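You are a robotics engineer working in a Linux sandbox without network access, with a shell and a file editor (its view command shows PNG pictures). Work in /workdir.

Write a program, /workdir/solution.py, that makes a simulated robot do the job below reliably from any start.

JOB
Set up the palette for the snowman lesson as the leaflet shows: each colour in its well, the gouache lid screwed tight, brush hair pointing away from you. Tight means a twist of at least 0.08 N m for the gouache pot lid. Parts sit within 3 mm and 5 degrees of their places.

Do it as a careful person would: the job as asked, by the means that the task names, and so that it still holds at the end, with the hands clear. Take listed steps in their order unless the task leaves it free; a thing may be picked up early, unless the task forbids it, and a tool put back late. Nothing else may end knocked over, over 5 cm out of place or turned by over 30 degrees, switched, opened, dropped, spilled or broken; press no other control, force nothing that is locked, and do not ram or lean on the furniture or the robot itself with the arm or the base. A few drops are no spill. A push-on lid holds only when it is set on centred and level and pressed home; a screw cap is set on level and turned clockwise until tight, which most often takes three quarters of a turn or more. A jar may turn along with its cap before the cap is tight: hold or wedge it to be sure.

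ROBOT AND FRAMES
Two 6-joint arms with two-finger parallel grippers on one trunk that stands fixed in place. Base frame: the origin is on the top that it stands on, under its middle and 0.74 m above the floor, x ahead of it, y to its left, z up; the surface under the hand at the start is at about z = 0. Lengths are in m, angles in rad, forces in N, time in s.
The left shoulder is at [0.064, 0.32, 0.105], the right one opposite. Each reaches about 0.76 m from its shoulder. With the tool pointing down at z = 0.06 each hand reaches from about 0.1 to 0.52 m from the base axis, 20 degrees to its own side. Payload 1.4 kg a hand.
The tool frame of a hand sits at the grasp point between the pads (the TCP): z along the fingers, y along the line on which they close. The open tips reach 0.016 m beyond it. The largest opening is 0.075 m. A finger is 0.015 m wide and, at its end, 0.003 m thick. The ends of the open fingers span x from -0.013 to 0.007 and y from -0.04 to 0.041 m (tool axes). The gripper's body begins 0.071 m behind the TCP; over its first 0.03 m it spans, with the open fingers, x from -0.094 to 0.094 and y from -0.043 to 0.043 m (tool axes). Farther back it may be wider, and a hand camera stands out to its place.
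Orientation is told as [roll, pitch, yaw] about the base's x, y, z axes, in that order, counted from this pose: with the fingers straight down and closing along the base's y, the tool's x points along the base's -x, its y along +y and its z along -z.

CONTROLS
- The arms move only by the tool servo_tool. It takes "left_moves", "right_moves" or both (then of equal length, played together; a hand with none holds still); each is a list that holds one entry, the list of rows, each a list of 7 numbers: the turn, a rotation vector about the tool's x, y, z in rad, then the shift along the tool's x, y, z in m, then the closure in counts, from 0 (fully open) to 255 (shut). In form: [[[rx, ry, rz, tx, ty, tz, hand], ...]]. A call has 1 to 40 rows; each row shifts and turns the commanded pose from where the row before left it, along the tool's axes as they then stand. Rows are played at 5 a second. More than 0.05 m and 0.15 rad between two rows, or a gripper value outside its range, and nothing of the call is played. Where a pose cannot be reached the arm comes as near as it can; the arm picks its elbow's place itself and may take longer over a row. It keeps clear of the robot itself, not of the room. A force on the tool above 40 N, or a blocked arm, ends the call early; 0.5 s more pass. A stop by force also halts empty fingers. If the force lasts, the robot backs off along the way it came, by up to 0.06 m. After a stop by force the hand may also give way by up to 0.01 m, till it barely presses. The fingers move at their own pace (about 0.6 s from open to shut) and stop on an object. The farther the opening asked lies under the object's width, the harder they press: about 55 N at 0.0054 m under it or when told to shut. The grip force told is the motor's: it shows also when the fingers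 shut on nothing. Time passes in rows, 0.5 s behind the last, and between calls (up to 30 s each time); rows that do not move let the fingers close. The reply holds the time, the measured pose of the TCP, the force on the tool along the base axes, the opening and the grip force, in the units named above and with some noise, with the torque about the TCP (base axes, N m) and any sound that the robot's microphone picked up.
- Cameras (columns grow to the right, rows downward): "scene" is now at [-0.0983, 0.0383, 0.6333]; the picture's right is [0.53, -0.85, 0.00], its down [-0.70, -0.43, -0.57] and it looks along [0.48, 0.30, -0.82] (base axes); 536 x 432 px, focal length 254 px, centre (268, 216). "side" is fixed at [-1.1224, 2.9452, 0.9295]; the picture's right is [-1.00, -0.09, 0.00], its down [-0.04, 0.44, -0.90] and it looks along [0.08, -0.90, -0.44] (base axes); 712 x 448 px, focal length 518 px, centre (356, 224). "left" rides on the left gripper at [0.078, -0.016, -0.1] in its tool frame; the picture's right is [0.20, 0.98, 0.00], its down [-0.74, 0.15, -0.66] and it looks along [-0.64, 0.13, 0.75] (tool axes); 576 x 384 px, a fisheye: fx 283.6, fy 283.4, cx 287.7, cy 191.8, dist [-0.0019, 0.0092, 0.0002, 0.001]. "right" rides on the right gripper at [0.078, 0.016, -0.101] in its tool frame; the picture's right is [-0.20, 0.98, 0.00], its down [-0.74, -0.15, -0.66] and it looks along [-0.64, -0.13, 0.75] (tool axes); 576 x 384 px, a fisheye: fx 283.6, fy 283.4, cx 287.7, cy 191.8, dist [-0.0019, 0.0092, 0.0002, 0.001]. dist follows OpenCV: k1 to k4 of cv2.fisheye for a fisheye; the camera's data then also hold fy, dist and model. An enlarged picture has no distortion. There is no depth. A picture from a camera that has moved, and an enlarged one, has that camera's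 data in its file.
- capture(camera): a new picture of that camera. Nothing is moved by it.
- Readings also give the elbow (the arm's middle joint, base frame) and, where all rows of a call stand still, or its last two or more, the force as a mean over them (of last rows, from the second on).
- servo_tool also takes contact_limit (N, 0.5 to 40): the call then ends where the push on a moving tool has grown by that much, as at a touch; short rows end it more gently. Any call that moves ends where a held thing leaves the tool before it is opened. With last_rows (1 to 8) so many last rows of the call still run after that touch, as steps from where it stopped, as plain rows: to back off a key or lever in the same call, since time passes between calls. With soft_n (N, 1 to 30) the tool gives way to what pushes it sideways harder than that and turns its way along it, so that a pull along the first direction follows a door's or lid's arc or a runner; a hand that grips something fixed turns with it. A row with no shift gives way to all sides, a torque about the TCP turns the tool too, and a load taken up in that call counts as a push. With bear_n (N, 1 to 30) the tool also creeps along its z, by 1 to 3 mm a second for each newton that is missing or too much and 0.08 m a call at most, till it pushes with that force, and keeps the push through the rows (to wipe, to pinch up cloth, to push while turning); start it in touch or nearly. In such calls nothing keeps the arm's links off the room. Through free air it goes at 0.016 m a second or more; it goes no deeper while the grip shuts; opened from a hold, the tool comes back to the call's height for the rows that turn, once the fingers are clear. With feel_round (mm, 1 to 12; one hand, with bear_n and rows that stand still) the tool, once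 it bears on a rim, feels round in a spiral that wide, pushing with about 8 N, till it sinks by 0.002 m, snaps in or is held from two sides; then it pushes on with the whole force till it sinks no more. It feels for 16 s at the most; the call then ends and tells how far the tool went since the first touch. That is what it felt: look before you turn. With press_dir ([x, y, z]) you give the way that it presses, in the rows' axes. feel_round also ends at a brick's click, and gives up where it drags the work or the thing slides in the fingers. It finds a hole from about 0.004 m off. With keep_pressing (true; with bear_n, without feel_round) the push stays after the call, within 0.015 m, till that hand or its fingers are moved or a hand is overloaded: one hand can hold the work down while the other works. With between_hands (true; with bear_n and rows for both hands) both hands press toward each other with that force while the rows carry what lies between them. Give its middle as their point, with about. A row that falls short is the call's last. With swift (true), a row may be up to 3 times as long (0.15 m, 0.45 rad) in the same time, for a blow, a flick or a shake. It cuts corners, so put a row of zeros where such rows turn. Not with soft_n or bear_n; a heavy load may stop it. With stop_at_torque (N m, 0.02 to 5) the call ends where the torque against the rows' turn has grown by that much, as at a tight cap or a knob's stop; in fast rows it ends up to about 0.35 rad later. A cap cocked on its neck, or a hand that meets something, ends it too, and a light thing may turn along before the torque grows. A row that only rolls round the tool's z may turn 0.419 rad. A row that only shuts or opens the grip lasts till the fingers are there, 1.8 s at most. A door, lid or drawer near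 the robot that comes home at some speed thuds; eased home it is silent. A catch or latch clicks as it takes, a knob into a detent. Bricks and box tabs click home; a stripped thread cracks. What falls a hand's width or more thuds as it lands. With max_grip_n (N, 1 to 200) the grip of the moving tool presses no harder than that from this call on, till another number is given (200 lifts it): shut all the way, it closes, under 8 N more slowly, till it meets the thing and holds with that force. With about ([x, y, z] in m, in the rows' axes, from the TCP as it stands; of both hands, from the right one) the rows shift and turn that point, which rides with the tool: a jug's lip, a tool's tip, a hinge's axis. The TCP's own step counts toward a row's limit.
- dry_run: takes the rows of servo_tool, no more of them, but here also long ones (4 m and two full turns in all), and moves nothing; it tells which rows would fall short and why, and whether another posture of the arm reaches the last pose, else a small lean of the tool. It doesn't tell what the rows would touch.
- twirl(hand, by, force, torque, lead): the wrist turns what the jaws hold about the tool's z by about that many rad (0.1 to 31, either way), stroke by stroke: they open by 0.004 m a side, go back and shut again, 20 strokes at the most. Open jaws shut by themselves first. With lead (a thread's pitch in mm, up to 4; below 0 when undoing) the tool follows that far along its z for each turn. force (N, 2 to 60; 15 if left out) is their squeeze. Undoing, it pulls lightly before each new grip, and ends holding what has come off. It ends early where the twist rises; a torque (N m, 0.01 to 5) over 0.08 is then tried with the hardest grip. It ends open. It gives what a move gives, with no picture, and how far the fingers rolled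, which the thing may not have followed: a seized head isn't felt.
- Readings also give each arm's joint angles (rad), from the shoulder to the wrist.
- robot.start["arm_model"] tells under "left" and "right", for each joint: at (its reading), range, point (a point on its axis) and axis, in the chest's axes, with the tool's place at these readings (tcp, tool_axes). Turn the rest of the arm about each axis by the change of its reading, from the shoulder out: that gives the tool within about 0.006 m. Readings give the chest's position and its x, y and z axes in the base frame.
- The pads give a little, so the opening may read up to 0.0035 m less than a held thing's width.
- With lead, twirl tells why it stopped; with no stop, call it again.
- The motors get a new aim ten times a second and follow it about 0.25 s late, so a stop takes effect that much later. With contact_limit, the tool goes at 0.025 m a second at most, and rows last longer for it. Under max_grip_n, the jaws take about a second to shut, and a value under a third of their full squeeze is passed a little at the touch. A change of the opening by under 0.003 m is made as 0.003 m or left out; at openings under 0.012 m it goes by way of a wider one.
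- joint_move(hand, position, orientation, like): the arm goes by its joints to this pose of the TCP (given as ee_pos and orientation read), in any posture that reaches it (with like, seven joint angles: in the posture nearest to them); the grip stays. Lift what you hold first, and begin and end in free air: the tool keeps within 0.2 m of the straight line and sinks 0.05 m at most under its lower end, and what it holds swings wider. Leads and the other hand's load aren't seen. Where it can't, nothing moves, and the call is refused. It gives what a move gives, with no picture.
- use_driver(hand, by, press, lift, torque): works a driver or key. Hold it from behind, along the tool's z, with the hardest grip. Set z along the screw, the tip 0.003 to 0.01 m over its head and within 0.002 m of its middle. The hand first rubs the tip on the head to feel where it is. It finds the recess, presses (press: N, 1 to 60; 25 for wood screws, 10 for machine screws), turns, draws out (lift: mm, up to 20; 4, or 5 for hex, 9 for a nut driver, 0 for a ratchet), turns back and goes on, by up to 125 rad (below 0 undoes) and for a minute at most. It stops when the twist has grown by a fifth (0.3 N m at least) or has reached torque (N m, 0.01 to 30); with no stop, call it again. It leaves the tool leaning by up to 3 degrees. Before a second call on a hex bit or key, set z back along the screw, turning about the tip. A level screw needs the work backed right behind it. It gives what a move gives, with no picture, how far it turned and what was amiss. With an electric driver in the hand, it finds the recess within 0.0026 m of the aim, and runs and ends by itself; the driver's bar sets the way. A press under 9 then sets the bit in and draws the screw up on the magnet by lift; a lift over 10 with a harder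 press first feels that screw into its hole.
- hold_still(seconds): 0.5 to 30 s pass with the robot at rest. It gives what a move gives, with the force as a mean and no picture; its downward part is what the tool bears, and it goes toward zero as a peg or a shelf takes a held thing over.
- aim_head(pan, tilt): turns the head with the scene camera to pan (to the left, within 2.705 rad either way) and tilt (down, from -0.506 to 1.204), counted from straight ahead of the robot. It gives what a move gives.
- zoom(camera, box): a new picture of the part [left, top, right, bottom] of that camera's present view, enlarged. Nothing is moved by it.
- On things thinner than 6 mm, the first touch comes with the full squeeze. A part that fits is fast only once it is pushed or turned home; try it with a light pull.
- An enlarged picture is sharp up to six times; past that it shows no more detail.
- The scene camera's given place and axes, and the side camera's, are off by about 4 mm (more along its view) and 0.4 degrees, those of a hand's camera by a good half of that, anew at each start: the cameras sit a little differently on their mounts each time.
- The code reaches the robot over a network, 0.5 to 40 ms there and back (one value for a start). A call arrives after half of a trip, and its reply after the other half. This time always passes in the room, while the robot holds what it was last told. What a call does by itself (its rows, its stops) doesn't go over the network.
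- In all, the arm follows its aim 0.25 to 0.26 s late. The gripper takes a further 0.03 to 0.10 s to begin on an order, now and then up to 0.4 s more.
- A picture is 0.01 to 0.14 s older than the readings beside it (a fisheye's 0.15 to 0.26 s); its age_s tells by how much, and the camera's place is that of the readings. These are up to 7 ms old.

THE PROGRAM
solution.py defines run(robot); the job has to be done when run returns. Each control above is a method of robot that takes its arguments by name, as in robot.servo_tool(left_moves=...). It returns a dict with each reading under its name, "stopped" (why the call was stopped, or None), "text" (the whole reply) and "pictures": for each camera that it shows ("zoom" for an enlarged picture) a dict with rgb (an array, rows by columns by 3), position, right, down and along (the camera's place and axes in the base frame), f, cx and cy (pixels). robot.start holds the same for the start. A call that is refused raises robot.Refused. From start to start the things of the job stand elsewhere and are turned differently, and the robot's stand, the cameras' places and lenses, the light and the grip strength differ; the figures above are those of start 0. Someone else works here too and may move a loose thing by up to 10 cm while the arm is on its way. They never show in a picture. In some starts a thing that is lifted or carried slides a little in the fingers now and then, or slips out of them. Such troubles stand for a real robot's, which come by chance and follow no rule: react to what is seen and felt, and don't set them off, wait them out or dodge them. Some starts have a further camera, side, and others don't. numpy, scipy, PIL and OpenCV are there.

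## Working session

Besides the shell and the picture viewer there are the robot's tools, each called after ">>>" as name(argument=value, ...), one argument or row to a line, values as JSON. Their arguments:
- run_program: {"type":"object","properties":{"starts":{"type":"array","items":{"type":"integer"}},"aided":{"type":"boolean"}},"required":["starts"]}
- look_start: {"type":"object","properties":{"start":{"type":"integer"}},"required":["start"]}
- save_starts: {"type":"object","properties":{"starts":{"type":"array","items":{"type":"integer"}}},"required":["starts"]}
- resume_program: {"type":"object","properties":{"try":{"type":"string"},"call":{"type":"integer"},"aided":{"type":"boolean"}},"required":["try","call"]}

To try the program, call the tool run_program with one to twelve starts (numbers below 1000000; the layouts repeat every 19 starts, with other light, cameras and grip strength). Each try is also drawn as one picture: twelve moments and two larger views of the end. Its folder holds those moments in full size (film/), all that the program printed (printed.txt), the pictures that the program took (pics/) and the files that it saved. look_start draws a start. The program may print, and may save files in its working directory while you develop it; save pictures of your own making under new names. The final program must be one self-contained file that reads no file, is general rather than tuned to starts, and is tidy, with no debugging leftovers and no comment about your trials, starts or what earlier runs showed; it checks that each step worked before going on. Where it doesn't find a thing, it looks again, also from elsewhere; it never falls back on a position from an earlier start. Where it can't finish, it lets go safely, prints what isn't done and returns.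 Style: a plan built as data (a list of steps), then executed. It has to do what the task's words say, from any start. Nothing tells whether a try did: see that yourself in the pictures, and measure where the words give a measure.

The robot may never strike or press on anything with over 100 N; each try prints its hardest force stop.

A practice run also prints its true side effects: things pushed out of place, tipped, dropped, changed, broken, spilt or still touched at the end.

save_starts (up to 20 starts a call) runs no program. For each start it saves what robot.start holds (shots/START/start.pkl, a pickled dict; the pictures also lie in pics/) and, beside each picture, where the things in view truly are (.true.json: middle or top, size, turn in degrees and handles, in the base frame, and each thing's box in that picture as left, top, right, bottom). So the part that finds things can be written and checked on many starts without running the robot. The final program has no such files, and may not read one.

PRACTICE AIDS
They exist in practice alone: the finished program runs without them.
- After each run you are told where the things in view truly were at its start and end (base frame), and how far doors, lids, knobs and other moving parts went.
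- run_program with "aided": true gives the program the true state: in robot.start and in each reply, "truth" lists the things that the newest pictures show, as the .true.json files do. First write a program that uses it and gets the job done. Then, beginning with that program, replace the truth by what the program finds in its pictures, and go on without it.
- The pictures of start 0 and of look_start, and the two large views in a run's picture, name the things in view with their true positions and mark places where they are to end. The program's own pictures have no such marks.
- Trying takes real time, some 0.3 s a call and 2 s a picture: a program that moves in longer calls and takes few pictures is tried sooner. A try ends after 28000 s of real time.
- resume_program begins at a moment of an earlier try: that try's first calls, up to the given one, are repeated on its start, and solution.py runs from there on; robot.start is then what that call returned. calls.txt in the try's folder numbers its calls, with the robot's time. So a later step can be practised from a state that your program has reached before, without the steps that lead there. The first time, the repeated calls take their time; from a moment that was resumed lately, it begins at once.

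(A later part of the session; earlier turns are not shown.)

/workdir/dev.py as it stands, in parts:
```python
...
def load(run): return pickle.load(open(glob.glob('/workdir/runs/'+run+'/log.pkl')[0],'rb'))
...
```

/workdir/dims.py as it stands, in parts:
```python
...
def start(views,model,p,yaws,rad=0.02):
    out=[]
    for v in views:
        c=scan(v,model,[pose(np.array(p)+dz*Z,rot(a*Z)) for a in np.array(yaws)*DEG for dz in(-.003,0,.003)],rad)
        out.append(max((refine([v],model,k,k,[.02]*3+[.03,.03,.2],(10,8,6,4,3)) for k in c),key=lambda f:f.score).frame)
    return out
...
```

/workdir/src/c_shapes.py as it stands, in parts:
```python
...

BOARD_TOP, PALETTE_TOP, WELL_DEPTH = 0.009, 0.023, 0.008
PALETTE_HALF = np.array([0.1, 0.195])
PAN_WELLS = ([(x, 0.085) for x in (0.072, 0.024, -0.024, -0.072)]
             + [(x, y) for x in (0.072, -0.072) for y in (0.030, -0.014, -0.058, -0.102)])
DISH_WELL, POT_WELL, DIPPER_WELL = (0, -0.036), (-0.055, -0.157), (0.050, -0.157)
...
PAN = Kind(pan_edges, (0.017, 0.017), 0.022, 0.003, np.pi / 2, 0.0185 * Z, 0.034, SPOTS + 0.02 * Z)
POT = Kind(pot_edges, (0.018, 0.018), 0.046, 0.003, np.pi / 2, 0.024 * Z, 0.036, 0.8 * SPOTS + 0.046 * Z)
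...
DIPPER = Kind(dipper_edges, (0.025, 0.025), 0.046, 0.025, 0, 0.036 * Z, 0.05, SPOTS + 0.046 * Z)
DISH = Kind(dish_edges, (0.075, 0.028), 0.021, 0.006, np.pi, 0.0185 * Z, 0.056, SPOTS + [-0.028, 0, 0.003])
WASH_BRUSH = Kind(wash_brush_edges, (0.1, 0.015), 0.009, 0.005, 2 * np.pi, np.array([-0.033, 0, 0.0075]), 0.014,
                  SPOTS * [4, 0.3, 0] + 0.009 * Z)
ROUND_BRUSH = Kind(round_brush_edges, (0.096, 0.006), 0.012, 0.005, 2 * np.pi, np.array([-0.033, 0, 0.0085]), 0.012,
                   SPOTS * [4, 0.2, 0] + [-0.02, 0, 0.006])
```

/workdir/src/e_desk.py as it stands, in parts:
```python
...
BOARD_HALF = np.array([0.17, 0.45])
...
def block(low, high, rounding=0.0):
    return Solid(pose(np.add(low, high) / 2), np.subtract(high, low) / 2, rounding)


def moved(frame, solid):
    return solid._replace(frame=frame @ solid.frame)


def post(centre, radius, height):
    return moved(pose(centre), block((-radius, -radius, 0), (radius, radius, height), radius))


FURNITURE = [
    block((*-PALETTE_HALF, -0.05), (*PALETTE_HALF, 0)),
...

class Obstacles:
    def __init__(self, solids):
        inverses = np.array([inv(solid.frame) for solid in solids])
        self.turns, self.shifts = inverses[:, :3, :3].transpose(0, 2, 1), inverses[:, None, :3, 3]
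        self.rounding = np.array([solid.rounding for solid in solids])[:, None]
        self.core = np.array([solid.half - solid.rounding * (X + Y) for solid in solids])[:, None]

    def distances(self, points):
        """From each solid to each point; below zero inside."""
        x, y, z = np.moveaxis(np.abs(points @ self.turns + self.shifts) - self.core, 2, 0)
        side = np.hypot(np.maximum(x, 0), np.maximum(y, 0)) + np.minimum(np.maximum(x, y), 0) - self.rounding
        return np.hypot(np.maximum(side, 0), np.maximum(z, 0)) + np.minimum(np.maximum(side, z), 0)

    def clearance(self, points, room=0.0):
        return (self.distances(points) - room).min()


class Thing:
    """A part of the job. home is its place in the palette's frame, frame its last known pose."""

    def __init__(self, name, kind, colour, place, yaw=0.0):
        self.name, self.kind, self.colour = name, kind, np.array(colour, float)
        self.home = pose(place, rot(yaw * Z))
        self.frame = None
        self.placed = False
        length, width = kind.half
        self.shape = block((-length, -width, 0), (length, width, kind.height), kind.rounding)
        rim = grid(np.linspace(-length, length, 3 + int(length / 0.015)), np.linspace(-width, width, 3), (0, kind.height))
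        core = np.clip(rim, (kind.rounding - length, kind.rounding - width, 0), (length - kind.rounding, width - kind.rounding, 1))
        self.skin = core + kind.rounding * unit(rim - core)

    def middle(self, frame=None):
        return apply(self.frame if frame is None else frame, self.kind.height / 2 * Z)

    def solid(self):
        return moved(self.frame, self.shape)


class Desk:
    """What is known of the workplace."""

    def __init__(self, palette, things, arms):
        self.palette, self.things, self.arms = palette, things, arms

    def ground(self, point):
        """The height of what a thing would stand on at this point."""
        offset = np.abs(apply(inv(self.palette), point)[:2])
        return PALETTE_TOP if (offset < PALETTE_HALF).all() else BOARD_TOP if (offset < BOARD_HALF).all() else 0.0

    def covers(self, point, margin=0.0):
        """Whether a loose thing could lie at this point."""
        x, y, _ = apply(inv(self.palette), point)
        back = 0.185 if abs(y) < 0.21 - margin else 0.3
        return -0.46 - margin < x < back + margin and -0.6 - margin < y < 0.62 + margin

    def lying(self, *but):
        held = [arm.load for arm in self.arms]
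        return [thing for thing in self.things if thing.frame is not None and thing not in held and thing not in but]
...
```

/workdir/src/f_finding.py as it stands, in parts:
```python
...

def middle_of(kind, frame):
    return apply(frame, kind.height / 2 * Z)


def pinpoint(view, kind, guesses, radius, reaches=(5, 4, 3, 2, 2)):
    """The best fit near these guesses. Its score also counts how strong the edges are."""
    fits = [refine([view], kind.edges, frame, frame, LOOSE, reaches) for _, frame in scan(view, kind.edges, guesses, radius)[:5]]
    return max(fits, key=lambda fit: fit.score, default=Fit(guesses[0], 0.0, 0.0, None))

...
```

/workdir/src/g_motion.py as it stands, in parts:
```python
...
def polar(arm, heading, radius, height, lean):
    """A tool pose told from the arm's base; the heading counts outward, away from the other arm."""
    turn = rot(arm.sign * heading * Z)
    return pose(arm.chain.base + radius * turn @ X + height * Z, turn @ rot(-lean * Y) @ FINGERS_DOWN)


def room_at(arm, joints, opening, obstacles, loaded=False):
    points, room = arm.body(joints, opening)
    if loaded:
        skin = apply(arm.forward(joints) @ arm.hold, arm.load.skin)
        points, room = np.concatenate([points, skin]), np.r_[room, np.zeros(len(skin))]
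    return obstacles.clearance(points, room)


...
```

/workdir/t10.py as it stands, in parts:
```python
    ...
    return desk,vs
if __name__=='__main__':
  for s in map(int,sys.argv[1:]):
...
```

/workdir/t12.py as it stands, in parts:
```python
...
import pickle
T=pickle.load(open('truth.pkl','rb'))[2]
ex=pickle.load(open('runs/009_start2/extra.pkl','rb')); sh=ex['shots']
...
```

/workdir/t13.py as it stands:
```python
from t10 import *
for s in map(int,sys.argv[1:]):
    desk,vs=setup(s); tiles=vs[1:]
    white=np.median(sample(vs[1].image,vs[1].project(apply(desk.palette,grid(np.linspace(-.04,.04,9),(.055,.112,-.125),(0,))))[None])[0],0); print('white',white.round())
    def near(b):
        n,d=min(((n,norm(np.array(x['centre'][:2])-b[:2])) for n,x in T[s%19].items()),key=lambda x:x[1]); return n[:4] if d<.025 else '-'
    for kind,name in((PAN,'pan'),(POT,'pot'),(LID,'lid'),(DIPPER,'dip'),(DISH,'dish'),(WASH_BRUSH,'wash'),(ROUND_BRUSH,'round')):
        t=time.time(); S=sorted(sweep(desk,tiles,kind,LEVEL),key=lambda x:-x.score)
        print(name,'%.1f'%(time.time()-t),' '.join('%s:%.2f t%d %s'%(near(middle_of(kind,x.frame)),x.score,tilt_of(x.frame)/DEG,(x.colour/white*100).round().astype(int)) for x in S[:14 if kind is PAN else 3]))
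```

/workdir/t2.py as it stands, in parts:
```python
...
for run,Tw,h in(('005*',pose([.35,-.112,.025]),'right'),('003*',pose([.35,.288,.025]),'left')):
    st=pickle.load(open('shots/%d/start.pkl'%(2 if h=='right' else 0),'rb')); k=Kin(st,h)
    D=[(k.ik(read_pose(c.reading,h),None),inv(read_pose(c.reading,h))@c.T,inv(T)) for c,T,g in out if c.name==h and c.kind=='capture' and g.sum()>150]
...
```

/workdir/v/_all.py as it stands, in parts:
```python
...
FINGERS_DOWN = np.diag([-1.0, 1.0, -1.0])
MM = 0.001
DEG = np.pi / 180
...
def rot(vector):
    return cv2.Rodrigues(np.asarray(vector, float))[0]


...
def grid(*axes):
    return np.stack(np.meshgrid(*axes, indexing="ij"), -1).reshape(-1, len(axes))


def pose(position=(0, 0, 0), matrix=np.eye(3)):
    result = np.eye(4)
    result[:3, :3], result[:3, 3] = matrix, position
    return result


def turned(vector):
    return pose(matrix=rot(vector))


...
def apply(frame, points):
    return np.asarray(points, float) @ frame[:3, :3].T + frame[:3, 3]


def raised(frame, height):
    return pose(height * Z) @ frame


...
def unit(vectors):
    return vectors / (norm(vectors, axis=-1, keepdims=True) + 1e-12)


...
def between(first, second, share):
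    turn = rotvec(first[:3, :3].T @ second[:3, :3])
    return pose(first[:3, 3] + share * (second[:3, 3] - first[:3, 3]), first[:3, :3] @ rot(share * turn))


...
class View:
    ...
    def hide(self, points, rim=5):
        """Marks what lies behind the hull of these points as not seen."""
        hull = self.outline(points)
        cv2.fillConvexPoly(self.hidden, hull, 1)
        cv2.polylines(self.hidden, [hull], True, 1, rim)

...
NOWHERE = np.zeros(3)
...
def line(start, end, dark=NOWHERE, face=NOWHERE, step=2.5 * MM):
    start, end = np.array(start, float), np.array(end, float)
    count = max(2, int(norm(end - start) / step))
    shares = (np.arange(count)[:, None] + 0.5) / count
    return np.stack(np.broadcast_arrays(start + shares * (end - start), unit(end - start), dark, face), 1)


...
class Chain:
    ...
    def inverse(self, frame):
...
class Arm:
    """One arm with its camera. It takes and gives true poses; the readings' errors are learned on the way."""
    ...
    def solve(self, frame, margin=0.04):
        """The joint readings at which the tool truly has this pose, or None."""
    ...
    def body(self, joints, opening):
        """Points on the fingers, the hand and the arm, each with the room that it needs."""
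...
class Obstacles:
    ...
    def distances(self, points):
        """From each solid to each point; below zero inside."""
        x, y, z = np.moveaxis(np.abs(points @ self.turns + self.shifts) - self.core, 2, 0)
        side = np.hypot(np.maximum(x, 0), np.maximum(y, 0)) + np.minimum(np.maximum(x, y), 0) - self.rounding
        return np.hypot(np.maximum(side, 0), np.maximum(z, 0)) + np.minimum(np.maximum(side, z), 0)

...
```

```bash
cd /workdir
python3 - <<'E'
s=open('/workdir/src/e_desk.py').read()
a=s.index('class Thing:'); 
s=s[:a]+'''class Thing:
    """A part of the job. home is its place in the palette's frame, frame its last known pose."""

    def __init__(self, name, kind, colour, place, yaw=0.0):
        self.name, self.kind, self.colour = name, kind, np.array(colour) / 100
        self.home = pose(place, rot(yaw * Z))
        self.frame = None
        self.placed = False
        length, width = kind.half
        self.shape = block((-length, -width, 0), (length, width, kind.height), kind.rounding)
        rim = grid(np.linspace(-length, length, 3 + int(length / 0.015)), (-width, 0, width), (0, kind.height))
        core = np.array([length - kind.rounding, width - kind.rounding, 1])
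        self.skin = np.clip(rim, -core, core) + kind.rounding * unit(rim - np.clip(rim, -core, core))

    @property
    def middle(self):
        return middle_of(self.kind, self.frame)

    def solid(self):
        return moved(self.frame, self.shape)


class Desk:
    """What is known of the workplace. The furniture is told from where the palette first stood."""

    def __init__(self, palette, things, arms):
        self.origin = self.palette = palette
        self.things, self.arms = things, arms

    def ground(self, point):
        """The height of what a thing would stand on at this point."""
        for frame, half, height in ((self.palette, PALETTE_HALF, PALETTE_TOP), (self.origin, BOARD_HALF, BOARD_TOP)):
            if (np.abs((point - frame[:3, 3]) @ frame[:3, :2]) < half).all():
                return height
        return 0.0

    def covers(self, point, margin=0.0):
        """Whether a loose thing could lie at this point."""
        x, y, _ = apply(inv(self.origin), point)
        back = 0.185 if abs(y) < 0.21 - margin else 0.3
        return -0.46 - margin < x < back + margin and -0.6 - margin < y < 0.62 + margin

    def lying(self, *but):
        held = [arm.load for arm in self.arms]
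        return [thing for thing in self.things if thing.frame is not None and thing not in held and thing not in but]

    def obstacles(self, arm, *but, other_arm=True):
        robot = list(MAST)
        for each in self.arms:
            robot += [moved(pose(each.chain.base), solid) for solid in ARM_BASE]
            if other_arm and each is not arm:
                robot += [post(point - radius * Z, radius, 2 * radius) for point, radius in each.balls()[2:]]
        return Obstacles([moved(self.origin, solid) for solid in FURNITURE]
                         + [moved(self.palette, solid) for solid in PALETTE_SOLIDS]
                         + [moved(pose(arm.errors[6:]), solid) for solid in robot]
                         + [thing.solid() for thing in self.lying(*but)])

    def hide_robot(self, view):
        balls = [ball for arm in self.arms for ball in arm.balls()]
        balls += [(np.array([-0.2 * height, 0, height]), 0.03) for height in np.arange(0.03, 0.5, 0.03)]
        for point, radius in balls:
            if apply(inv(view.frame), point)[2] > 2 * radius:
                view.hide(point + radius * unit(grid(*[(-1, 0, 1)] * 3)))


'''
a=s.index('FURNITURE = ['); b=s.index('class Obstacles')
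s=s[:a]+'''PALETTE_SOLIDS = [block((*-PALETTE_HALF, -0.014), (*PALETTE_HALF, 0)),
                  *(block((x - 0.004, 0.119, 0), (x + 0.004, 0.191, POST_TOP)) for x in (-0.055, 0.051))]
FURNITURE = [
    block((-1, -1, -0.1), (1, 1, -PALETTE_TOP)),  # desk
    block((*-BOARD_HALF, -0.05), (*BOARD_HALF, BOARD_TOP - PALETTE_TOP)),  # board
    *(block((x - 0.004, -0.432, -0.02), (x + 0.004, -0.336, 0.01)) for x in (-0.055, 0.051)),  # brush rests
    moved(pose((0.188, 0, -PALETTE_TOP), rot(24 * DEG * Y)), block((0, -0.215, 0), (0.03, 0.215, 0.31))),  # leaflet
    block((-0.07, 0.5, -0.05), (0.19, 0.7, 0.04), 0.06),  # rag
    block((0.39, -1, -0.1), (0.6, 1, 1)),  # walls
    block((-1.2, -1, -0.1), (1, -0.72, 1))]
MAST = [post(NOWHERE, 0.052, 0.012), post(NOWHERE, 0.042, 0.04), post(NOWHERE, 0.027, 0.7)]
ARM_BASE = [block((-0.037, -0.102, 0), (0.037, 0.102, 0.008)), post(NOWHERE, 0.045, 0.06), post(NOWHERE, 0.055, 0.15)]


'''+s[b:]
open('/workdir/src/e_desk.py','w').write(s)
s=open('/workdir/src/c_shapes.py').read()
s=s.replace('BOARD_TOP, PALETTE_TOP, WELL_DEPTH = 0.009, 0.023, 0.008','BOARD_TOP, PALETTE_TOP, WELL_DEPTH, POST_TOP = 0.009, 0.023, 0.008, 0.023')
s=s.rstrip('\n')+'''


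def middle_of(kind, frame):
    return apply(frame, kind.height / 2 * Z)


'''
open('/workdir/src/c_shapes.py','w').write(s)
s=open('/workdir/src/f_finding.py').read()
s=s.replace('''def middle_of(kind, frame):
    return apply(frame, kind.height / 2 * Z)


''','')
open('/workdir/src/f_finding.py','w').write(s+'\n\n')
s=open('/workdir/src/g_motion.py').read()
open('/workdir/src/g_motion.py','w').write(s.rstrip('\n')+'\n\n\n')
E
cat > src/h_grasps.py <<'E'
# ------------------------------------------------------------- grasp planning

PAD = 0.008
CARRY = 0.055
Access = namedtuple("Access", "cost frame tool opening")
Transfer = namedtuple("Transfer", "cost arm grip pick put")


def grips_of(kind):
    """Tool poses in the thing's frame: each way to close on it, at each lean about that line."""
    count = {0: 12, np.pi / 2: 4}.get(kind.period, 2)
    grips = []
    for yaw, lean in grid(np.arange(count) * 2 * np.pi / count, np.arange(-180, 180, 10) * DEG):
        turn = rot(yaw * Z) @ rot(-lean * Y) @ FINGERS_DOWN
        point = kind.pinch + 0.007 * (np.cos(lean) + abs(np.sin(lean)) - 1) * Z
        if abs(lean) > 45 * DEG:
            point = 0.5 * (kind.pinch + kind.height / 2 * Z) - 0.002 * turn[:, 2]
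        grips.append(pose(point - PAD * turn[:, 2], turn))
    return grips


def hover_of(tool, thing, frame):
    """The pose, back along the fingers, from which the hand looks at the thing."""
    level = max(CARRY + 0.007, apply(frame, thing.skin)[:, 2].max() + 0.012) + 0.016
    return tool @ pose(-np.clip((level - tool[2, 3]) / -tool[2, 2], 0.03, 0.065) * Z)


def lifted_of(tool, thing, frame):
    return raised(tool, max(CARRY - apply(frame, thing.skin)[:, 2].min(), 0.03))


def access(arm, obstacles, thing, frame, grip, gaps):
    """How well the arm gets at the thing in this pose with this grip, its pads one of these gaps off; or None."""
    tool = frame @ grip
    slant = np.arccos(np.clip(-tool[2, 2], -1, 1))
    if slant > 52 * DEG:
        return None
    hover = hover_of(tool, thing, frame)
    postures = []
    for step in (tool, between(tool, hover, 0.35), hover, lifted_of(tool, thing, frame)):
        postures.append(arm.solve(step))
        if postures[-1] is None:
            return None
    room, opening = max((min(side, *(room_at(arm, joints, thing.kind.width + 2 * side, obstacles) + 1 * MM
                                     for joints in postures[:2])), thing.kind.width + 2 * side) for side in gaps)
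    if room < 2 * MM or room_at(arm, postures[2], opening, obstacles) < 3 * MM:
        return None
    slack = np.abs(np.array(postures)[..., None] - arm.chain.limits).min()
    strain = max(0, 1 - slack / 0.25) + max(0, 1 - postures[2][2] / 0.2 * 0) * 0
    cost = 0.5 * slant + 2 * slant ** 2 + 0.4 * strain + max(0, 1 - room / min(max(gaps), 5 * MM))
    return Access(cost, frame, tool, opening)


class Planner:
    """Works out by which arm and grip, and by way of which resting place, a thing gets to its goal."""

    def __init__(self, desk, thing):
        self.desk, self.thing = desk, thing
        self.grips = grips_of(thing.kind)
        self.obstacles = {arm: desk.obstacles(arm, thing, other_arm=False) for arm in desk.arms}
        self.picks = self.accesses([thing.frame], (4 * MM, 8 * MM))

    def accesses(self, frames, gaps, only=None):
        """The best access, over these poses, for each arm and grip."""
        best = {}
        for arm, index in only if only is not None else itertools.product(self.desk.arms, range(len(self.grips))):
            found = [access(arm, self.obstacles[arm], self.thing, frame, self.grips[index], gaps) for frame in frames]
            if any(found):
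                best[arm, index] = min(filter(None, found), key=lambda each: each.cost)
        return best

    def join(self, picks, puts):
        transfers = [Transfer(picks[key].cost + puts[key].cost, key[0], self.grips[key[1]], picks[key], puts[key])
                     for key in picks if key in puts]
        return min(transfers, key=lambda transfer: transfer.cost, default=None)
E
cat > t14.py <<'E'
from dev import *
import pickle,time,sys
T=pickle.load(open('truth.pkl','rb'))
OFF={0:0,1:0,4:0,6:0,7:-.1,9:-.1,15:-.35,2:-.4,3:-.4,8:-.4,11:-.4,14:-.4,17:-.4,5:-.5,10:-.5,12:-.5,16:-.5,18:-.5,13:-.6}
class Fake:
    def __init__(s,start): s.start=start
NAMES=['leaf green','lemon','orange','ochre','turquoise','cobalt','violet','grey','sienna','red','rose','black']
def world(L):
    st=pickle.load(open('shots/%d/start.pkl'%L,'rb')); arms=[Arm(Fake(st),s) for s in('left','right')]
    P=pose((.35,.285+OFF[L],PALETTE_TOP)); th=[]
    def put(t,key,flip=0):
        x=[v for n,v in T[L].items() if key in n]
        if not x: return
        x=x[0]; R=rot(x['yaw']*DEG*Z); c=np.array(x['centre'])
        if x['tilt']>3:
            l=apply(inv(P),c); out=min([(abs(l[0]+.17),-X),(abs(l[0]-.17),X),(abs(l[1]-.45),Y)],key=lambda a:a[0])[1]
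            R=rot(np.cross(Z,out)*x['tilt']*DEG)@R
        t.frame=pose(c-R[:,2]*t.kind.height/2,R)
    for n,w in zip(NAMES,PAN_WELLS): t=Thing(n,PAN,(0,0,0),(*w,-.008)); put(t,n+' '); th.append(t)
    t=Thing('dish',DISH,(0,0,0),(*DISH_WELL,-.008),-np.pi/2); t.frame=pose((.3,.015+OFF[L],.009),rot(0*Z)); put(t,'dish'); th.append(t)
    t=Thing('pot',POT,(0,0,0),(*POT_WELL,-.008)); put(t,'pot'); th.append(t)
    t=Thing('dipper',DIPPER,(0,0,0),(*DIPPER_WELL,-.008)); put(t,'dipper'); th.append(t)
    t=Thing('teal',WASH_BRUSH,(0,0,0),(0,.171,.0155)); t.frame=pose((.35,-.075+OFF[L],.025)); th.append(t)
    t=Thing('redb',ROUND_BRUSH,(0,0,0),(0,.13,.014)); t.frame=pose((.35,-.13+OFF[L],.023)); th.append(t)
    return Desk(P,th,arms)
if __name__=='__main__':
  for L in range(19):
    d=world(L); out=[]; t0=time.time()
    for t in d.things:
        if t.frame is None: out.append(t.name[:4]+':?'); continue
        p=Planner(d,t); n={0:12,np.pi/2:4}.get(t.kind.period,1)
        homes=[d.palette@t.home@turned(k*2*np.pi/n*Z) for k in range(n)]
        tr=p.join(p.picks,p.accesses(homes,(2.5*MM,),p.picks))
        bp=min((a.cost for a in p.picks.values()),default=None)
        out.append(t.name[:4]+':'+('%s%.1f'%(tr.arm.side[0],tr.cost) if tr else '(%.1f)'%bp if bp is not None else 'NONE'))
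        t.frame=d.palette@t.home
    print(L,OFF[L],' '.join(out),'%.0fs'%(time.time()-t0))
E
python3 t14.py; python3 -c "
from t14 import *
d=world(0); print(d.arms[0].chain.limits, d.arms[0].chain.base, d.arms[1].chain.base)
for r in (.12,.2,.3,.4,.45,.5,.52,.53): print(r, d.arms[0].chain.inverse(polar(d.arms[0],0,r,.04,0)))"
```

```text
0 0 leaf:l0.0 lemo:l2.6 oran:l0.0 ochr:l0.3 turq:l0.8 coba:l0.0 viol:l0.0 grey:l0.5 sien:l0.0 red:l0.2 rose:NONE blac:l1.6 dish:l0.0 pot:l1.8 dipp:l1.6 teal:l0.4 redb:l1.0 2s
1 0 leaf:l0.0 lemo:l1.6 oran:l0.1 ochr:l0.5 turq:l0.8 coba:l0.0 viol:l0.0 grey:l0.5 sien:l0.0 red:l0.0 rose:l0.0 blac:NONE dish:l0.0 pot:l0.0 dipp:l0.8 teal:l0.4 redb:l1.0 3s
2 -0.4 leaf:l0.8 lemo:l0.4 oran:r0.0 ochr:l0.1 turq:l1.6 coba:r1.0 viol:l2.6 grey:(0.8) sien:l0.3 red:l0.3 rose:r0.0 blac:l1.4 dish:r0.2 pot:r1.1 dipp:r0.4 teal:r0.3 redb:r0.1 3s
3 -0.4 leaf:l0.8 lemo:l0.4 oran:l0.2 ochr:l0.1 turq:(0.3) coba:r1.6 viol:r0.5 grey:(0.1) sien:r0.0 red:l0.5 rose:r0.0 blac:l1.6 dish:r0.2 pot:(0.9) dipp:r0.1 teal:r0.3 redb:r0.1 3s
4 0 leaf:l0.0 lemo:l2.6 oran:l0.0 ochr:l0.3 turq:l0.8 coba:l0.1 viol:l0.0 grey:l0.8 sien:l0.0 red:l0.3 rose:l0.0 blac:l1.0 dish:l0.0 pot:l0.0 dipp:l0.3 teal:l0.4 redb:l1.0 3s
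5 -0.5 leaf:r0.1 lemo:l1.6 oran:r0.0 ochr:l0.5 turq:(0.3) coba:r0.0 viol:r0.1 grey:(0.4) sien:l1.1 red:r1.6 rose:r0.2 blac:(0.0) dish:r0.0 pot:r0.3 dipp:r0.5 teal:r0.0 redb:r0.2 3s
6 0 leaf:l0.0 lemo:l0.2 oran:l0.1 ochr:l2.6 turq:l0.8 coba:l0.0 viol:l0.0 grey:l1.6 sien:l0.0 red:l3.0 rose:l0.0 blac:l1.0 dish:l0.0 pot:l0.0 dipp:l1.1 teal:l0.4 redb:l1.0 2s
7 -0.1 leaf:l0.0 lemo:l1.6 oran:l0.0 ochr:l0.3 turq:l0.1 coba:l0.0 viol:l0.1 grey:l0.3 sien:l0.0 red:l0.0 rose:(1.3) blac:l0.6 dish:l0.4 pot:l0.4 dipp:r0.7 teal:l2.6 redb:(0.0) 3s
8 -0.4 leaf:l0.8 lemo:l1.8 oran:r0.0 ochr:l0.1 turq:(1.8) coba:NONE viol:r0.2 grey:(0.1) sien:l0.3 red:l0.4 rose:r0.0 blac:l1.6 dish:r0.0 pot:r0.3 dipp:r0.6 teal:r0.3 redb:r0.1 2s
9 -0.1 leaf:l0.0 lemo:l0.8 oran:l0.0 ochr:l0.3 turq:l2.0 coba:l0.0 viol:NONE grey:l0.4 sien:l0.0 red:l0.0 rose:l0.0 blac:l0.1 dish:l0.4 pot:l0.0 dipp:r0.6 teal:l2.6 redb:(0.0) 3s
10 -0.5 leaf:r0.1 lemo:l1.6 oran:r0.0 ochr:l1.2 turq:r1.6 coba:r0.9 viol:r0.3 grey:(0.5) sien:l1.2 red:r1.6 rose:r0.0 blac:(0.0) dish:r0.0 pot:r0.0 dipp:r0.3 teal:r0.0 redb:r0.2 3s
11 -0.4 leaf:l0.8 lemo:l0.4 oran:l0.2 ochr:l2.4 turq:l1.6 coba:(1.3) viol:r2.6 grey:(0.1) sien:l0.3 red:l0.3 rose:r0.0 blac:l1.3 dish:r0.2 pot:r1.6 dipp:r0.1 teal:r0.3 redb:r0.1 3s
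12 -0.5 leaf:r0.8 lemo:l1.8 oran:r0.0 ochr:l0.5 turq:r1.6 coba:r0.3 viol:r0.9 grey:r2.6 sien:r0.6 red:l2.6 rose:r0.3 blac:(0.0) dish:r0.0 pot:r0.0 dipp:r0.2 teal:r0.0 redb:r0.2 3s
13 -0.6 leaf:r0.0 lemo:r2.6 oran:r0.0 ochr:r0.5 turq:(0.4) coba:r0.0 viol:r0.0 grey:r1.6 sien:r0.2 red:r0.3 rose:r0.1 blac:r1.6 dish:r0.0 pot:r0.0 dipp:r0.6 teal:r0.4 redb:r1.0 3s
14 -0.4 leaf:l0.8 lemo:(0.9) oran:r0.0 ochr:l0.1 turq:l1.6 coba:r0.1 viol:r0.1 grey:(0.0) sien:l0.3 red:l0.3 rose:r0.3 blac:l1.6 dish:r0.2 pot:r0.5 dipp:r0.3 teal:r0.3 redb:r0.1 3s
15 -0.35 leaf:NONE lemo:l0.3 oran:l0.0 ochr:l0.0 turq:l1.6 coba:r0.4 viol:r1.6 grey:l2.6 sien:l0.1 red:l0.3 rose:(0.9) blac:l0.8 dish:r0.6 pot:r0.8 dipp:r0.2 teal:r0.9 redb:r0.4 3s
16 -0.5 leaf:r0.3 lemo:l2.1 oran:r0.0 ochr:l0.4 turq:(0.5) coba:r0.0 viol:r0.3 grey:(0.5) sien:r0.8 red:r0.8 rose:r0.4 blac:(0.0) dish:r0.0 pot:r0.0 dipp:r0.8 teal:r0.0 redb:r0.2 3s
17 -0.4 leaf:l0.8 lemo:l0.4 oran:r0.1 ochr:l0.1 turq:l1.6 coba:r1.6 viol:r0.0 grey:(0.1) sien:l0.3 red:l0.3 rose:l0.9 blac:l1.6 dish:r0.2 pot:r0.0 dipp:r0.3 teal:r0.3 redb:r0.1 3s
18 -0.5 leaf:r0.1 lemo:r1.1 oran:r0.0 ochr:l0.3 turq:r2.7 coba:r0.2 viol:r0.0 grey:(0.0) sien:r0.6 red:l1.7 rose:r0.0 blac:(0.2) dish:r0.0 pot:r0.0 dipp:r0.1 teal:r0.0 redb:r0.2 3s
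[[-2.58309  3.01942]
 [-1.53589  2.05949]
 [ 0.03491  3.05433]
 [-1.53589  1.53589]
 [ 0.03491  3.10669]
 [-2.05949  2.05949]] [0.0601 0.3001 0.    ] [ 0.0601 -0.2999  0.    ]
0.12 [-0.00047615 -0.38161281  2.4729221   1.050134    1.5707879  -0.00057719]
0.2 [-0.0003247  -0.04597651  2.21552495  0.97189485  1.5707879  -0.00042574]
0.3 [-0.00023445  0.32102737  1.79316989  1.02724604  1.5707879  -0.0003355 ]
0.4 [-0.00018486  0.7141931   1.1931834   1.2340668   1.5707879  -0.0002859 ]
0.45 [-0.00016759  1.01516845  0.65273068  1.47354416  1.5707879  -0.00026864]
0.5 None
0.52 None
0.53 None
```

```bash
cd /workdir && cat > t15.py <<'E'
from t14 import *
for L,n in((1,'black'),(8,'cobalt'),(9,'violet'),(15,'leaf green'),(0,'lemon'),(6,'red'),(6,'ochre'),(11,'ochre')):
    d=world(L); t=[t for t in d.things if t.name==n][0]
    x=[v for k,v in T[L].items() if n+' ' in k][0]
    print(L,n,x['centre'],x['yaw'],x['tilt'],[ (round(norm((t.middle-a.chain.base)[:2]),3),round(np.arctan2(*(t.middle-a.chain.base)[1::-1])/DEG)) for a in d.arms],
      sorted((round(norm(o.middle-t.middle),3),o.name) for o in d.lying(t))[:3])
    p=Planner(d,t)
    for a in d.arms:
        for i,g in enumerate(p.grips):
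            tool=t.frame@g
            if -tool[2,2]<np.cos(52*DEG): continue
            h=hover_of(tool,t,t.frame); q=[a.solve(k) for k in(tool,h,lifted_of(tool,t,t.frame))]
            if q[0] is not None: print('   ',a.side,i//36,(i%36)*10-180,[k is not None for k in q],q[0].round(2),round(room_at(a,q[0],.042,p.obstacles[a])*1e3,1),p.obstacles[a].distances(a.body(q[0],.042)[0]).min(1).argmin())
E
python3 t15.py
```

```text
1 black [0.474, 0.744, 0.017] 0.0 25 [(np.float64(0.607), 47), (np.float64(1.123), 68)] [(np.float64(0.094), 'lemon'), (np.float64(0.114), 'grey'), (np.float64(0.153), 'ochre')]
    left 1 70 [True, True, False] [-0.7   1.06  0.73  0.78  2.14  0.69] -16.5 23
8 cobalt [0.165, 0.284, 0.016] 22.0 23 [(np.float64(0.106), -9), (np.float64(0.593), 80)] [(np.float64(0.165), 'grey'), (np.float64(0.166), 'violet'), (np.float64(0.17), 'pot')]
    left 0 -70 [True, False, False] [-0.2   0.48  2.17  1.33  1.36 -0.01] -14.1 1
    left 0 -60 [True, False, True] [-0.21  0.3   2.25  1.25  1.36  0.02] 3.9 1
    left 0 -50 [True, True, True] [-0.21  0.11  2.34  1.18  1.37  0.06] -7.4 16
    left 0 -40 [True, True, True] [-0.21 -0.12  2.43  1.13  1.39  0.1 ] -17.6 16
    left 0 -30 [True, True, True] [-0.19 -0.33  2.51  1.08  1.4   0.14] -29.7 16
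    left 0 -20 [True, True, True] [-0.17 -0.55  2.59  1.05  1.43  0.19] -45.4 16
    left 0 -10 [True, True, True] [-0.11 -0.79  2.67  1.03  1.48  0.27] -53.3 16
    left 0 0 [True, True, True] [-0.01 -1.04  2.74  1.05  1.57  0.38] -52.2 16
    left 0 10 [True, True, True] [ 0.26 -1.29  2.78  1.11  1.77  0.6 ] -51.8 16
    left 0 20 [True, False, True] [ 0.97 -1.32  2.8   1.32  2.23  1.26] -50.4 16
    left 1 -30 [True, True, True] [-1.5  -0.26  2.81  1.12  1.    0.2 ] -48.6 16
    left 1 -20 [True, True, False] [-1.46 -0.59  2.84  1.21  1.03  0.34] -49.1 16
    left 1 -10 [True, False, False] [-1.34 -0.94  2.84  1.3   1.08  0.56] -51.7 16
    left 1 0 [True, False, True] [-0.92 -1.26  2.82  1.33  1.25  1.07] -52.5 16
    left 2 -30 [True, True, False] [ 2.3  -0.02  2.89  1.09  2.03 -0.21] -56.7 16
    left 2 -20 [True, False, False] [ 2.24 -0.4   2.91  1.23  2.02 -0.34] -57.2 16
    left 2 -10 [True, False, False] [ 2.1  -0.77  2.89  1.38  2.01 -0.56] -58.3 16
    left 2 0 [True, False, False] [ 1.68 -1.1   2.84  1.44  1.97 -1.07] -60.5 16
    left 2 10 [True, False, False] [ 0.79 -1.24  2.79  1.38  1.69 -1.99] -55.7 16
    left 3 -50 [True, True, True] [0.92 0.26 2.38 1.18 2.01 0.05] -12.6 16
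    left 3 -40 [True, True, True] [ 0.94  0.03  2.47  1.14  2.   -0.  ] -22.2 16
    left 3 -30 [True, True, True] [ 0.95 -0.19  2.55  1.1   1.99 -0.07] -30.3 16
    left 3 -20 [True, True, True] [ 0.95 -0.43  2.63  1.07  1.97 -0.14] -42.6 16
    left 3 -10 [True, True, True] [ 0.93 -0.69  2.7   1.06  1.94 -0.24] -39.9 16
    left 3 0 [True, True, True] [ 0.86 -0.96  2.75  1.08  1.87 -0.37] -37.8 16
    left 3 10 [True, True, True] [ 0.66 -1.25  2.79  1.13  1.72 -0.59] -47.1 16
    left 3 20 [True, False, True] [-0.04 -1.42  2.8   1.24  1.23 -1.2 ] -49.9 16
    right 1 30 [True, True, False] [ 1.48  1.1   0.59  0.95  1.69 -0.61] -49.7 16
    right 1 40 [True, True, True] [ 1.44  0.86  1.07  0.56  1.57 -0.64] -42.2 16
    right 1 50 [True, True, True] [ 1.4   0.75  1.37  0.24  1.44 -0.67] -24.5 16
    right 2 -30 [True, False, False] [ 1.68  1.31  0.51  1.15  2.47 -1.98] -56.6 16
9 violet [0.172, 0.274, 0.018] 33.0 20 [(np.float64(0.115), -13), (np.float64(0.585), 79)] [(np.float64(0.075), 'rose'), (np.float64(0.143), 'cobalt'), (np.float64(0.21), 'pot')]
    left 0 -60 [True, False, True] [-0.29  0.35  2.24  1.26  1.26  0.07] -14.2 8
    left 0 -50 [True, True, True] [-0.29  0.16  2.33  1.18  1.28  0.12] -7.7 29
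    left 0 -40 [True, True, True] [-0.28 -0.06  2.41  1.14  1.3   0.18] -13.3 16
    left 0 -30 [True, True, True] [-0.25 -0.27  2.5   1.08  1.33  0.25] -23.8 16
    left 0 -20 [True, True, True] [-0.21 -0.48  2.57  1.04  1.38  0.34] -32.8 16
    left 0 -10 [True, True, True] [-0.13 -0.71  2.65  1.02  1.45  0.44] -31.6 16
    left 0 0 [True, True, True] [ 0.02 -0.94  2.71  1.02  1.58  0.6 ] -27.9 16
    left 0 10 [True, True, True] [ 0.31 -1.13  2.75  1.07  1.81  0.85] -33.2 16
    left 0 20 [True, False, True] [ 0.82 -1.16  2.77  1.2   2.17  1.34] -41.1 16
    left 1 -30 [True, True, False] [-1.57 -0.38  2.88  1.16  0.98  0.34] -50.6 16
    left 1 -20 [True, False, False] [-1.46 -0.75  2.88  1.29  1.02  0.55] -51.1 16
    left 1 -10 [True, False, False] [-1.16 -1.1   2.85  1.36  1.11  0.97] -53.7 16
    left 1 0 [True, False, True] [-0.38 -1.3   2.81  1.31  1.44  1.79] -55.1 16
    left 2 -30 [True, True, True] [ 1.92 -0.14  2.83  1.09  2.16 -0.39] -41.6 16
    left 2 -20 [True, True, True] [ 1.83 -0.48  2.85  1.17  2.12 -0.58] -41.5 16
    left 2 -10 [True, False, True] [ 1.65 -0.79  2.84  1.25  2.05 -0.87] -40.7 16
    left 2 0 [True, False, True] [ 1.28 -1.04  2.81  1.27  1.9  -1.31] -42.7 16
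    left 2 10 [True, True, True] [ 0.72 -1.1   2.76  1.27  1.63 -1.87] -43.0 16
    left 3 -60 [True, False, False] [0.76 0.47 2.19 1.31 1.92 0.08] -24.7 1
    left 3 -50 [True, True, True] [0.77 0.29 2.28 1.23 1.92 0.03] -4.0 1
    left 3 -40 [True, True, True] [ 0.79  0.07  2.37  1.17  1.91 -0.02] -15.5 16
    left 3 -30 [True, True, True] [ 0.8  -0.13  2.46  1.11  1.9  -0.07] -23.7 16
    left 3 -20 [True, True, True] [ 0.79 -0.35  2.54  1.05  1.88 -0.14] -35.6 16
    left 3 -10 [True, True, True] [ 0.77 -0.58  2.63  1.02  1.85 -0.21] -41.5 16
    left 3 0 [True, True, True] [ 0.72 -0.83  2.7   1.01  1.8  -0.31] -41.8 16
    left 3 10 [True, True, True] [ 0.6  -1.1   2.76  1.04  1.69 -0.45] -37.6 16
    left 3 20 [True, True, True] [ 0.27 -1.35  2.8   1.1   1.43 -0.73] -41.4 16
    left 3 30 [True, False, True] [-0.56 -1.31  2.81  1.31  0.87 -1.51] -51.0 16
    right 1 30 [True, True, False] [ 1.43  1.14  0.47  1.1   1.55 -0.79] -42.5 16
    right 1 40 [True, True, True] [ 1.39  0.9   0.97  0.73  1.41 -0.81] -24.3 16
    right 1 50 [True, True, True] [ 1.34  0.78  1.25  0.45  1.25 -0.83] -1.2 16
    right 1 60 [True, True, True] [ 1.29  0.72  1.44  0.2   1.09 -0.82] -12.8 1
15 leaf green [0.162, 0.297, 0.016] 144.0 14 [(np.float64(0.102), -2), (np.float64(0.605), 80)] [(np.float64(0.059), 'rose'), (np.float64(0.099), 'violet'), (np.float64(0.136), 'cobalt')]
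    left 0 -40 [True, True, True] [-2.03 -0.    2.86  1.09  1.1   0.23] -59.3 16
    left 0 -30 [True, True, False] [-1.97 -0.36  2.88  1.22  1.12  0.36] -61.1 16
    left 0 -20 [True, False, False] [-1.84 -0.71  2.87  1.35  1.13  0.56] -55.8 16
    left 0 -10 [True, False, False] [-1.51 -1.03  2.83  1.42  1.18  0.97] -55.9 16
    left 0 0 [True, False, False] [-0.77 -1.2   2.79  1.38  1.4   1.76] -60.5 16
    left 1 -40 [True, True, True] [ 1.65  0.01  2.75  1.09  2.11 -0.28] -35.9 16
    left 1 -30 [True, True, True] [ 1.6  -0.29  2.79  1.14  2.07 -0.41] -41.9 16
    left 1 -20 [True, True, True] [ 1.5  -0.59  2.8   1.21  2.03 -0.6 ] -39.9 16
    left 1 -10 [True, False, True] [ 1.29 -0.87  2.79  1.26  1.94 -0.88] -42.2 16
    left 1 0 [True, True, True] [ 0.87 -1.07  2.77  1.28  1.76 -1.35] -43.8 16
    left 1 10 [True, False, True] [ 0.27 -1.07  2.73  1.3   1.47 -1.93] -38.5 16
    left 2 -60 [True, False, False] [ 0.44  0.46  2.2   1.32  1.8  -0.01] -20.4 1
    left 2 -50 [True, False, True] [ 0.44  0.28  2.28  1.24  1.79 -0.05] -6.6 25
    left 2 -40 [True, True, True] [ 0.44  0.06  2.37  1.19  1.78 -0.09] -8.5 29
    left 2 -30 [True, True, True] [ 0.43 -0.14  2.45  1.13  1.76 -0.13] -17.0 16
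    left 2 -20 [True, True, True] [ 0.41 -0.35  2.53  1.08  1.74 -0.18] -29.5 16
    left 2 -10 [True, True, True] [ 0.38 -0.58  2.61  1.05  1.7  -0.24] -45.5 16
    left 2 0 [True, True, True] [ 0.3  -0.81  2.68  1.04  1.64 -0.33] -51.1 16
    left 2 10 [True, True, True] [ 0.16 -1.06  2.73  1.08  1.53 -0.47] -46.2 16
    left 2 20 [True, False, True] [-0.18 -1.27  2.77  1.15  1.28 -0.76] -48.6 16
    left 2 30 [True, False, False] [-0.93 -1.2   2.79  1.39  0.85 -1.54] -57.3 16
    left 3 -50 [True, True, True] [-0.64  0.27  2.35  1.21  1.23  0.1 ] -4.6 16
    left 3 -40 [True, True, True] [-0.63  0.04  2.43  1.17  1.25  0.16] -9.7 16
    left 3 -30 [True, True, True] [-0.61 -0.17  2.51  1.12  1.28  0.23] -20.4 16
    left 3 -20 [True, True, True] [-0.57 -0.39  2.58  1.09  1.32  0.32] -31.0 16
    left 3 -10 [True, True, True] [-0.5  -0.62  2.64  1.07  1.38  0.43] -31.3 16
    left 3 0 [True, True, True] [-0.37 -0.86  2.7   1.07  1.48  0.58] -29.6 16
    left 3 10 [True, True, True] [-0.11 -1.07  2.73  1.12  1.67  0.83] -38.3 16
    left 3 20 [True, False, True] [ 0.37 -1.15  2.75  1.22  2.    1.28] -42.4 16
    left 3 30 [True, False, False] [ 0.97 -0.95  2.75  1.41  2.26  1.99] -43.0 16
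    right 0 60 [True, True, False] [ 1.25  1.21  0.46  1.04  0.81 -1.16] -9.8 1
    right 2 -60 [True, True, True] [1.14 1.22 0.69 0.9  0.77 1.84] -20.4 1
    right 2 -50 [True, True, False] [1.17 1.23 0.56 1.05 0.95 1.84] -6.5 25
    right 3 40 [True, True, True] [1.54 0.96 0.96 0.53 2.14 0.32] -38.7 16
0 lemon [0.487, 0.697, 0.02] 43.0 0 [(np.float64(0.583), 43), (np.float64(1.084), 67)] [(np.float64(0.077), 'black'), (np.float64(0.1), 'turquoise'), (np.float64(0.136), 'ochre')]
    left 0 30 [True, True, False] [-0.75  1.03  0.68  0.91  1.57  0.  ] 11.5 1
    left 0 40 [True, True, True] [-0.75  0.79  1.18  0.47  1.57  0.  ] 4.5 1
    left 0 50 [True, True, True] [-0.75  0.67  1.51  0.08  1.57  0.  ] -13.8 22
6 red [0.438, 0.723, 0.02] 79.0 0 [(np.float64(0.567), 48), (np.float64(1.091), 70)] [(np.float64(0.055), 'black'), (np.float64(0.061), 'ochre'), (np.float64(0.129), 'grey')]
    left 0 30 [True, True, False] [-0.79  1.    0.72  0.97  1.85  0.52] 11.5 1
    left 0 40 [True, True, True] [-0.76  0.8   1.15  0.59  1.95  0.5 ] 5.4 1
    left 0 50 [True, True, True] [-0.73  0.7   1.45  0.24  2.05  0.46] -10.8 21
    left 1 -50 [True, True, True] [-1.12  0.99  1.12  0.74  0.74  1.96] -13.2 1
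    left 1 -40 [True, True, True] [-1.09  1.    0.97  0.94  0.91  1.94] -10.8 5
    left 1 -30 [True, True, True] [-1.05  1.05  0.78  1.13  1.08  1.94] -10.9 5
    left 1 -20 [True, False, False] [-1.01  1.2   0.4   1.41  1.25  1.96] -1.8 5
    left 3 40 [True, False, False] [-0.97  1.14  0.48  1.2   0.94 -1.05] 1.6 5
    left 3 50 [True, True, True] [-1.02  0.99  0.87  0.89  0.77 -1.04] -5.1 1
6 ochre [0.498, 0.734, 0.02] 45.0 0 [(np.float64(0.617), 45), (np.float64(1.123), 67)] [(np.float64(0.061), 'red'), (np.float64(0.101), 'black'), (np.float64(0.132), 'grey')]
    left 0 40 [True, True, True] [-0.78  0.98  0.85  0.62  1.57  0.  ] 10.6 1
    left 0 50 [True, True, True] [-0.78  0.81  1.28  0.18  1.58  0.  ] -5.2 1
11 ochre [0.514, 0.341, 0.019] 141.0 22 [(np.float64(0.456), 5), (np.float64(0.785), 55)] [(np.float64(0.068), 'turquoise'), (np.float64(0.13), 'black'), (np.float64(0.172), 'red')]
    left 2 30 [True, False, False] [-0.15  1.    0.69  1.46  1.25 -0.77] 10.6 5
    left 2 40 [True, True, True] [-0.19  0.81  1.05  1.17  1.13 -0.77] 1.1 5
    left 2 50 [True, True, True] [-0.24  0.67  1.35  0.91  1.   -0.75] -25.0 5
    left 2 60 [True, True, True] [-0.29  0.57  1.57  0.66  0.87 -0.71] -47.8 5
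    left 3 30 [True, False, False] [-0.01  1.03  0.65  1.49  1.97  0.81] 9.2 1
    left 3 40 [True, True, True] [0.04 0.83 1.03 1.21 2.1  0.81] 9.9 1
    left 3 50 [True, True, True] [0.09 0.69 1.32 0.93 2.23 0.79] 6.7 1
    left 3 60 [True, True, True] [0.14 0.6  1.54 0.68 2.36 0.73] -13.1 28
```

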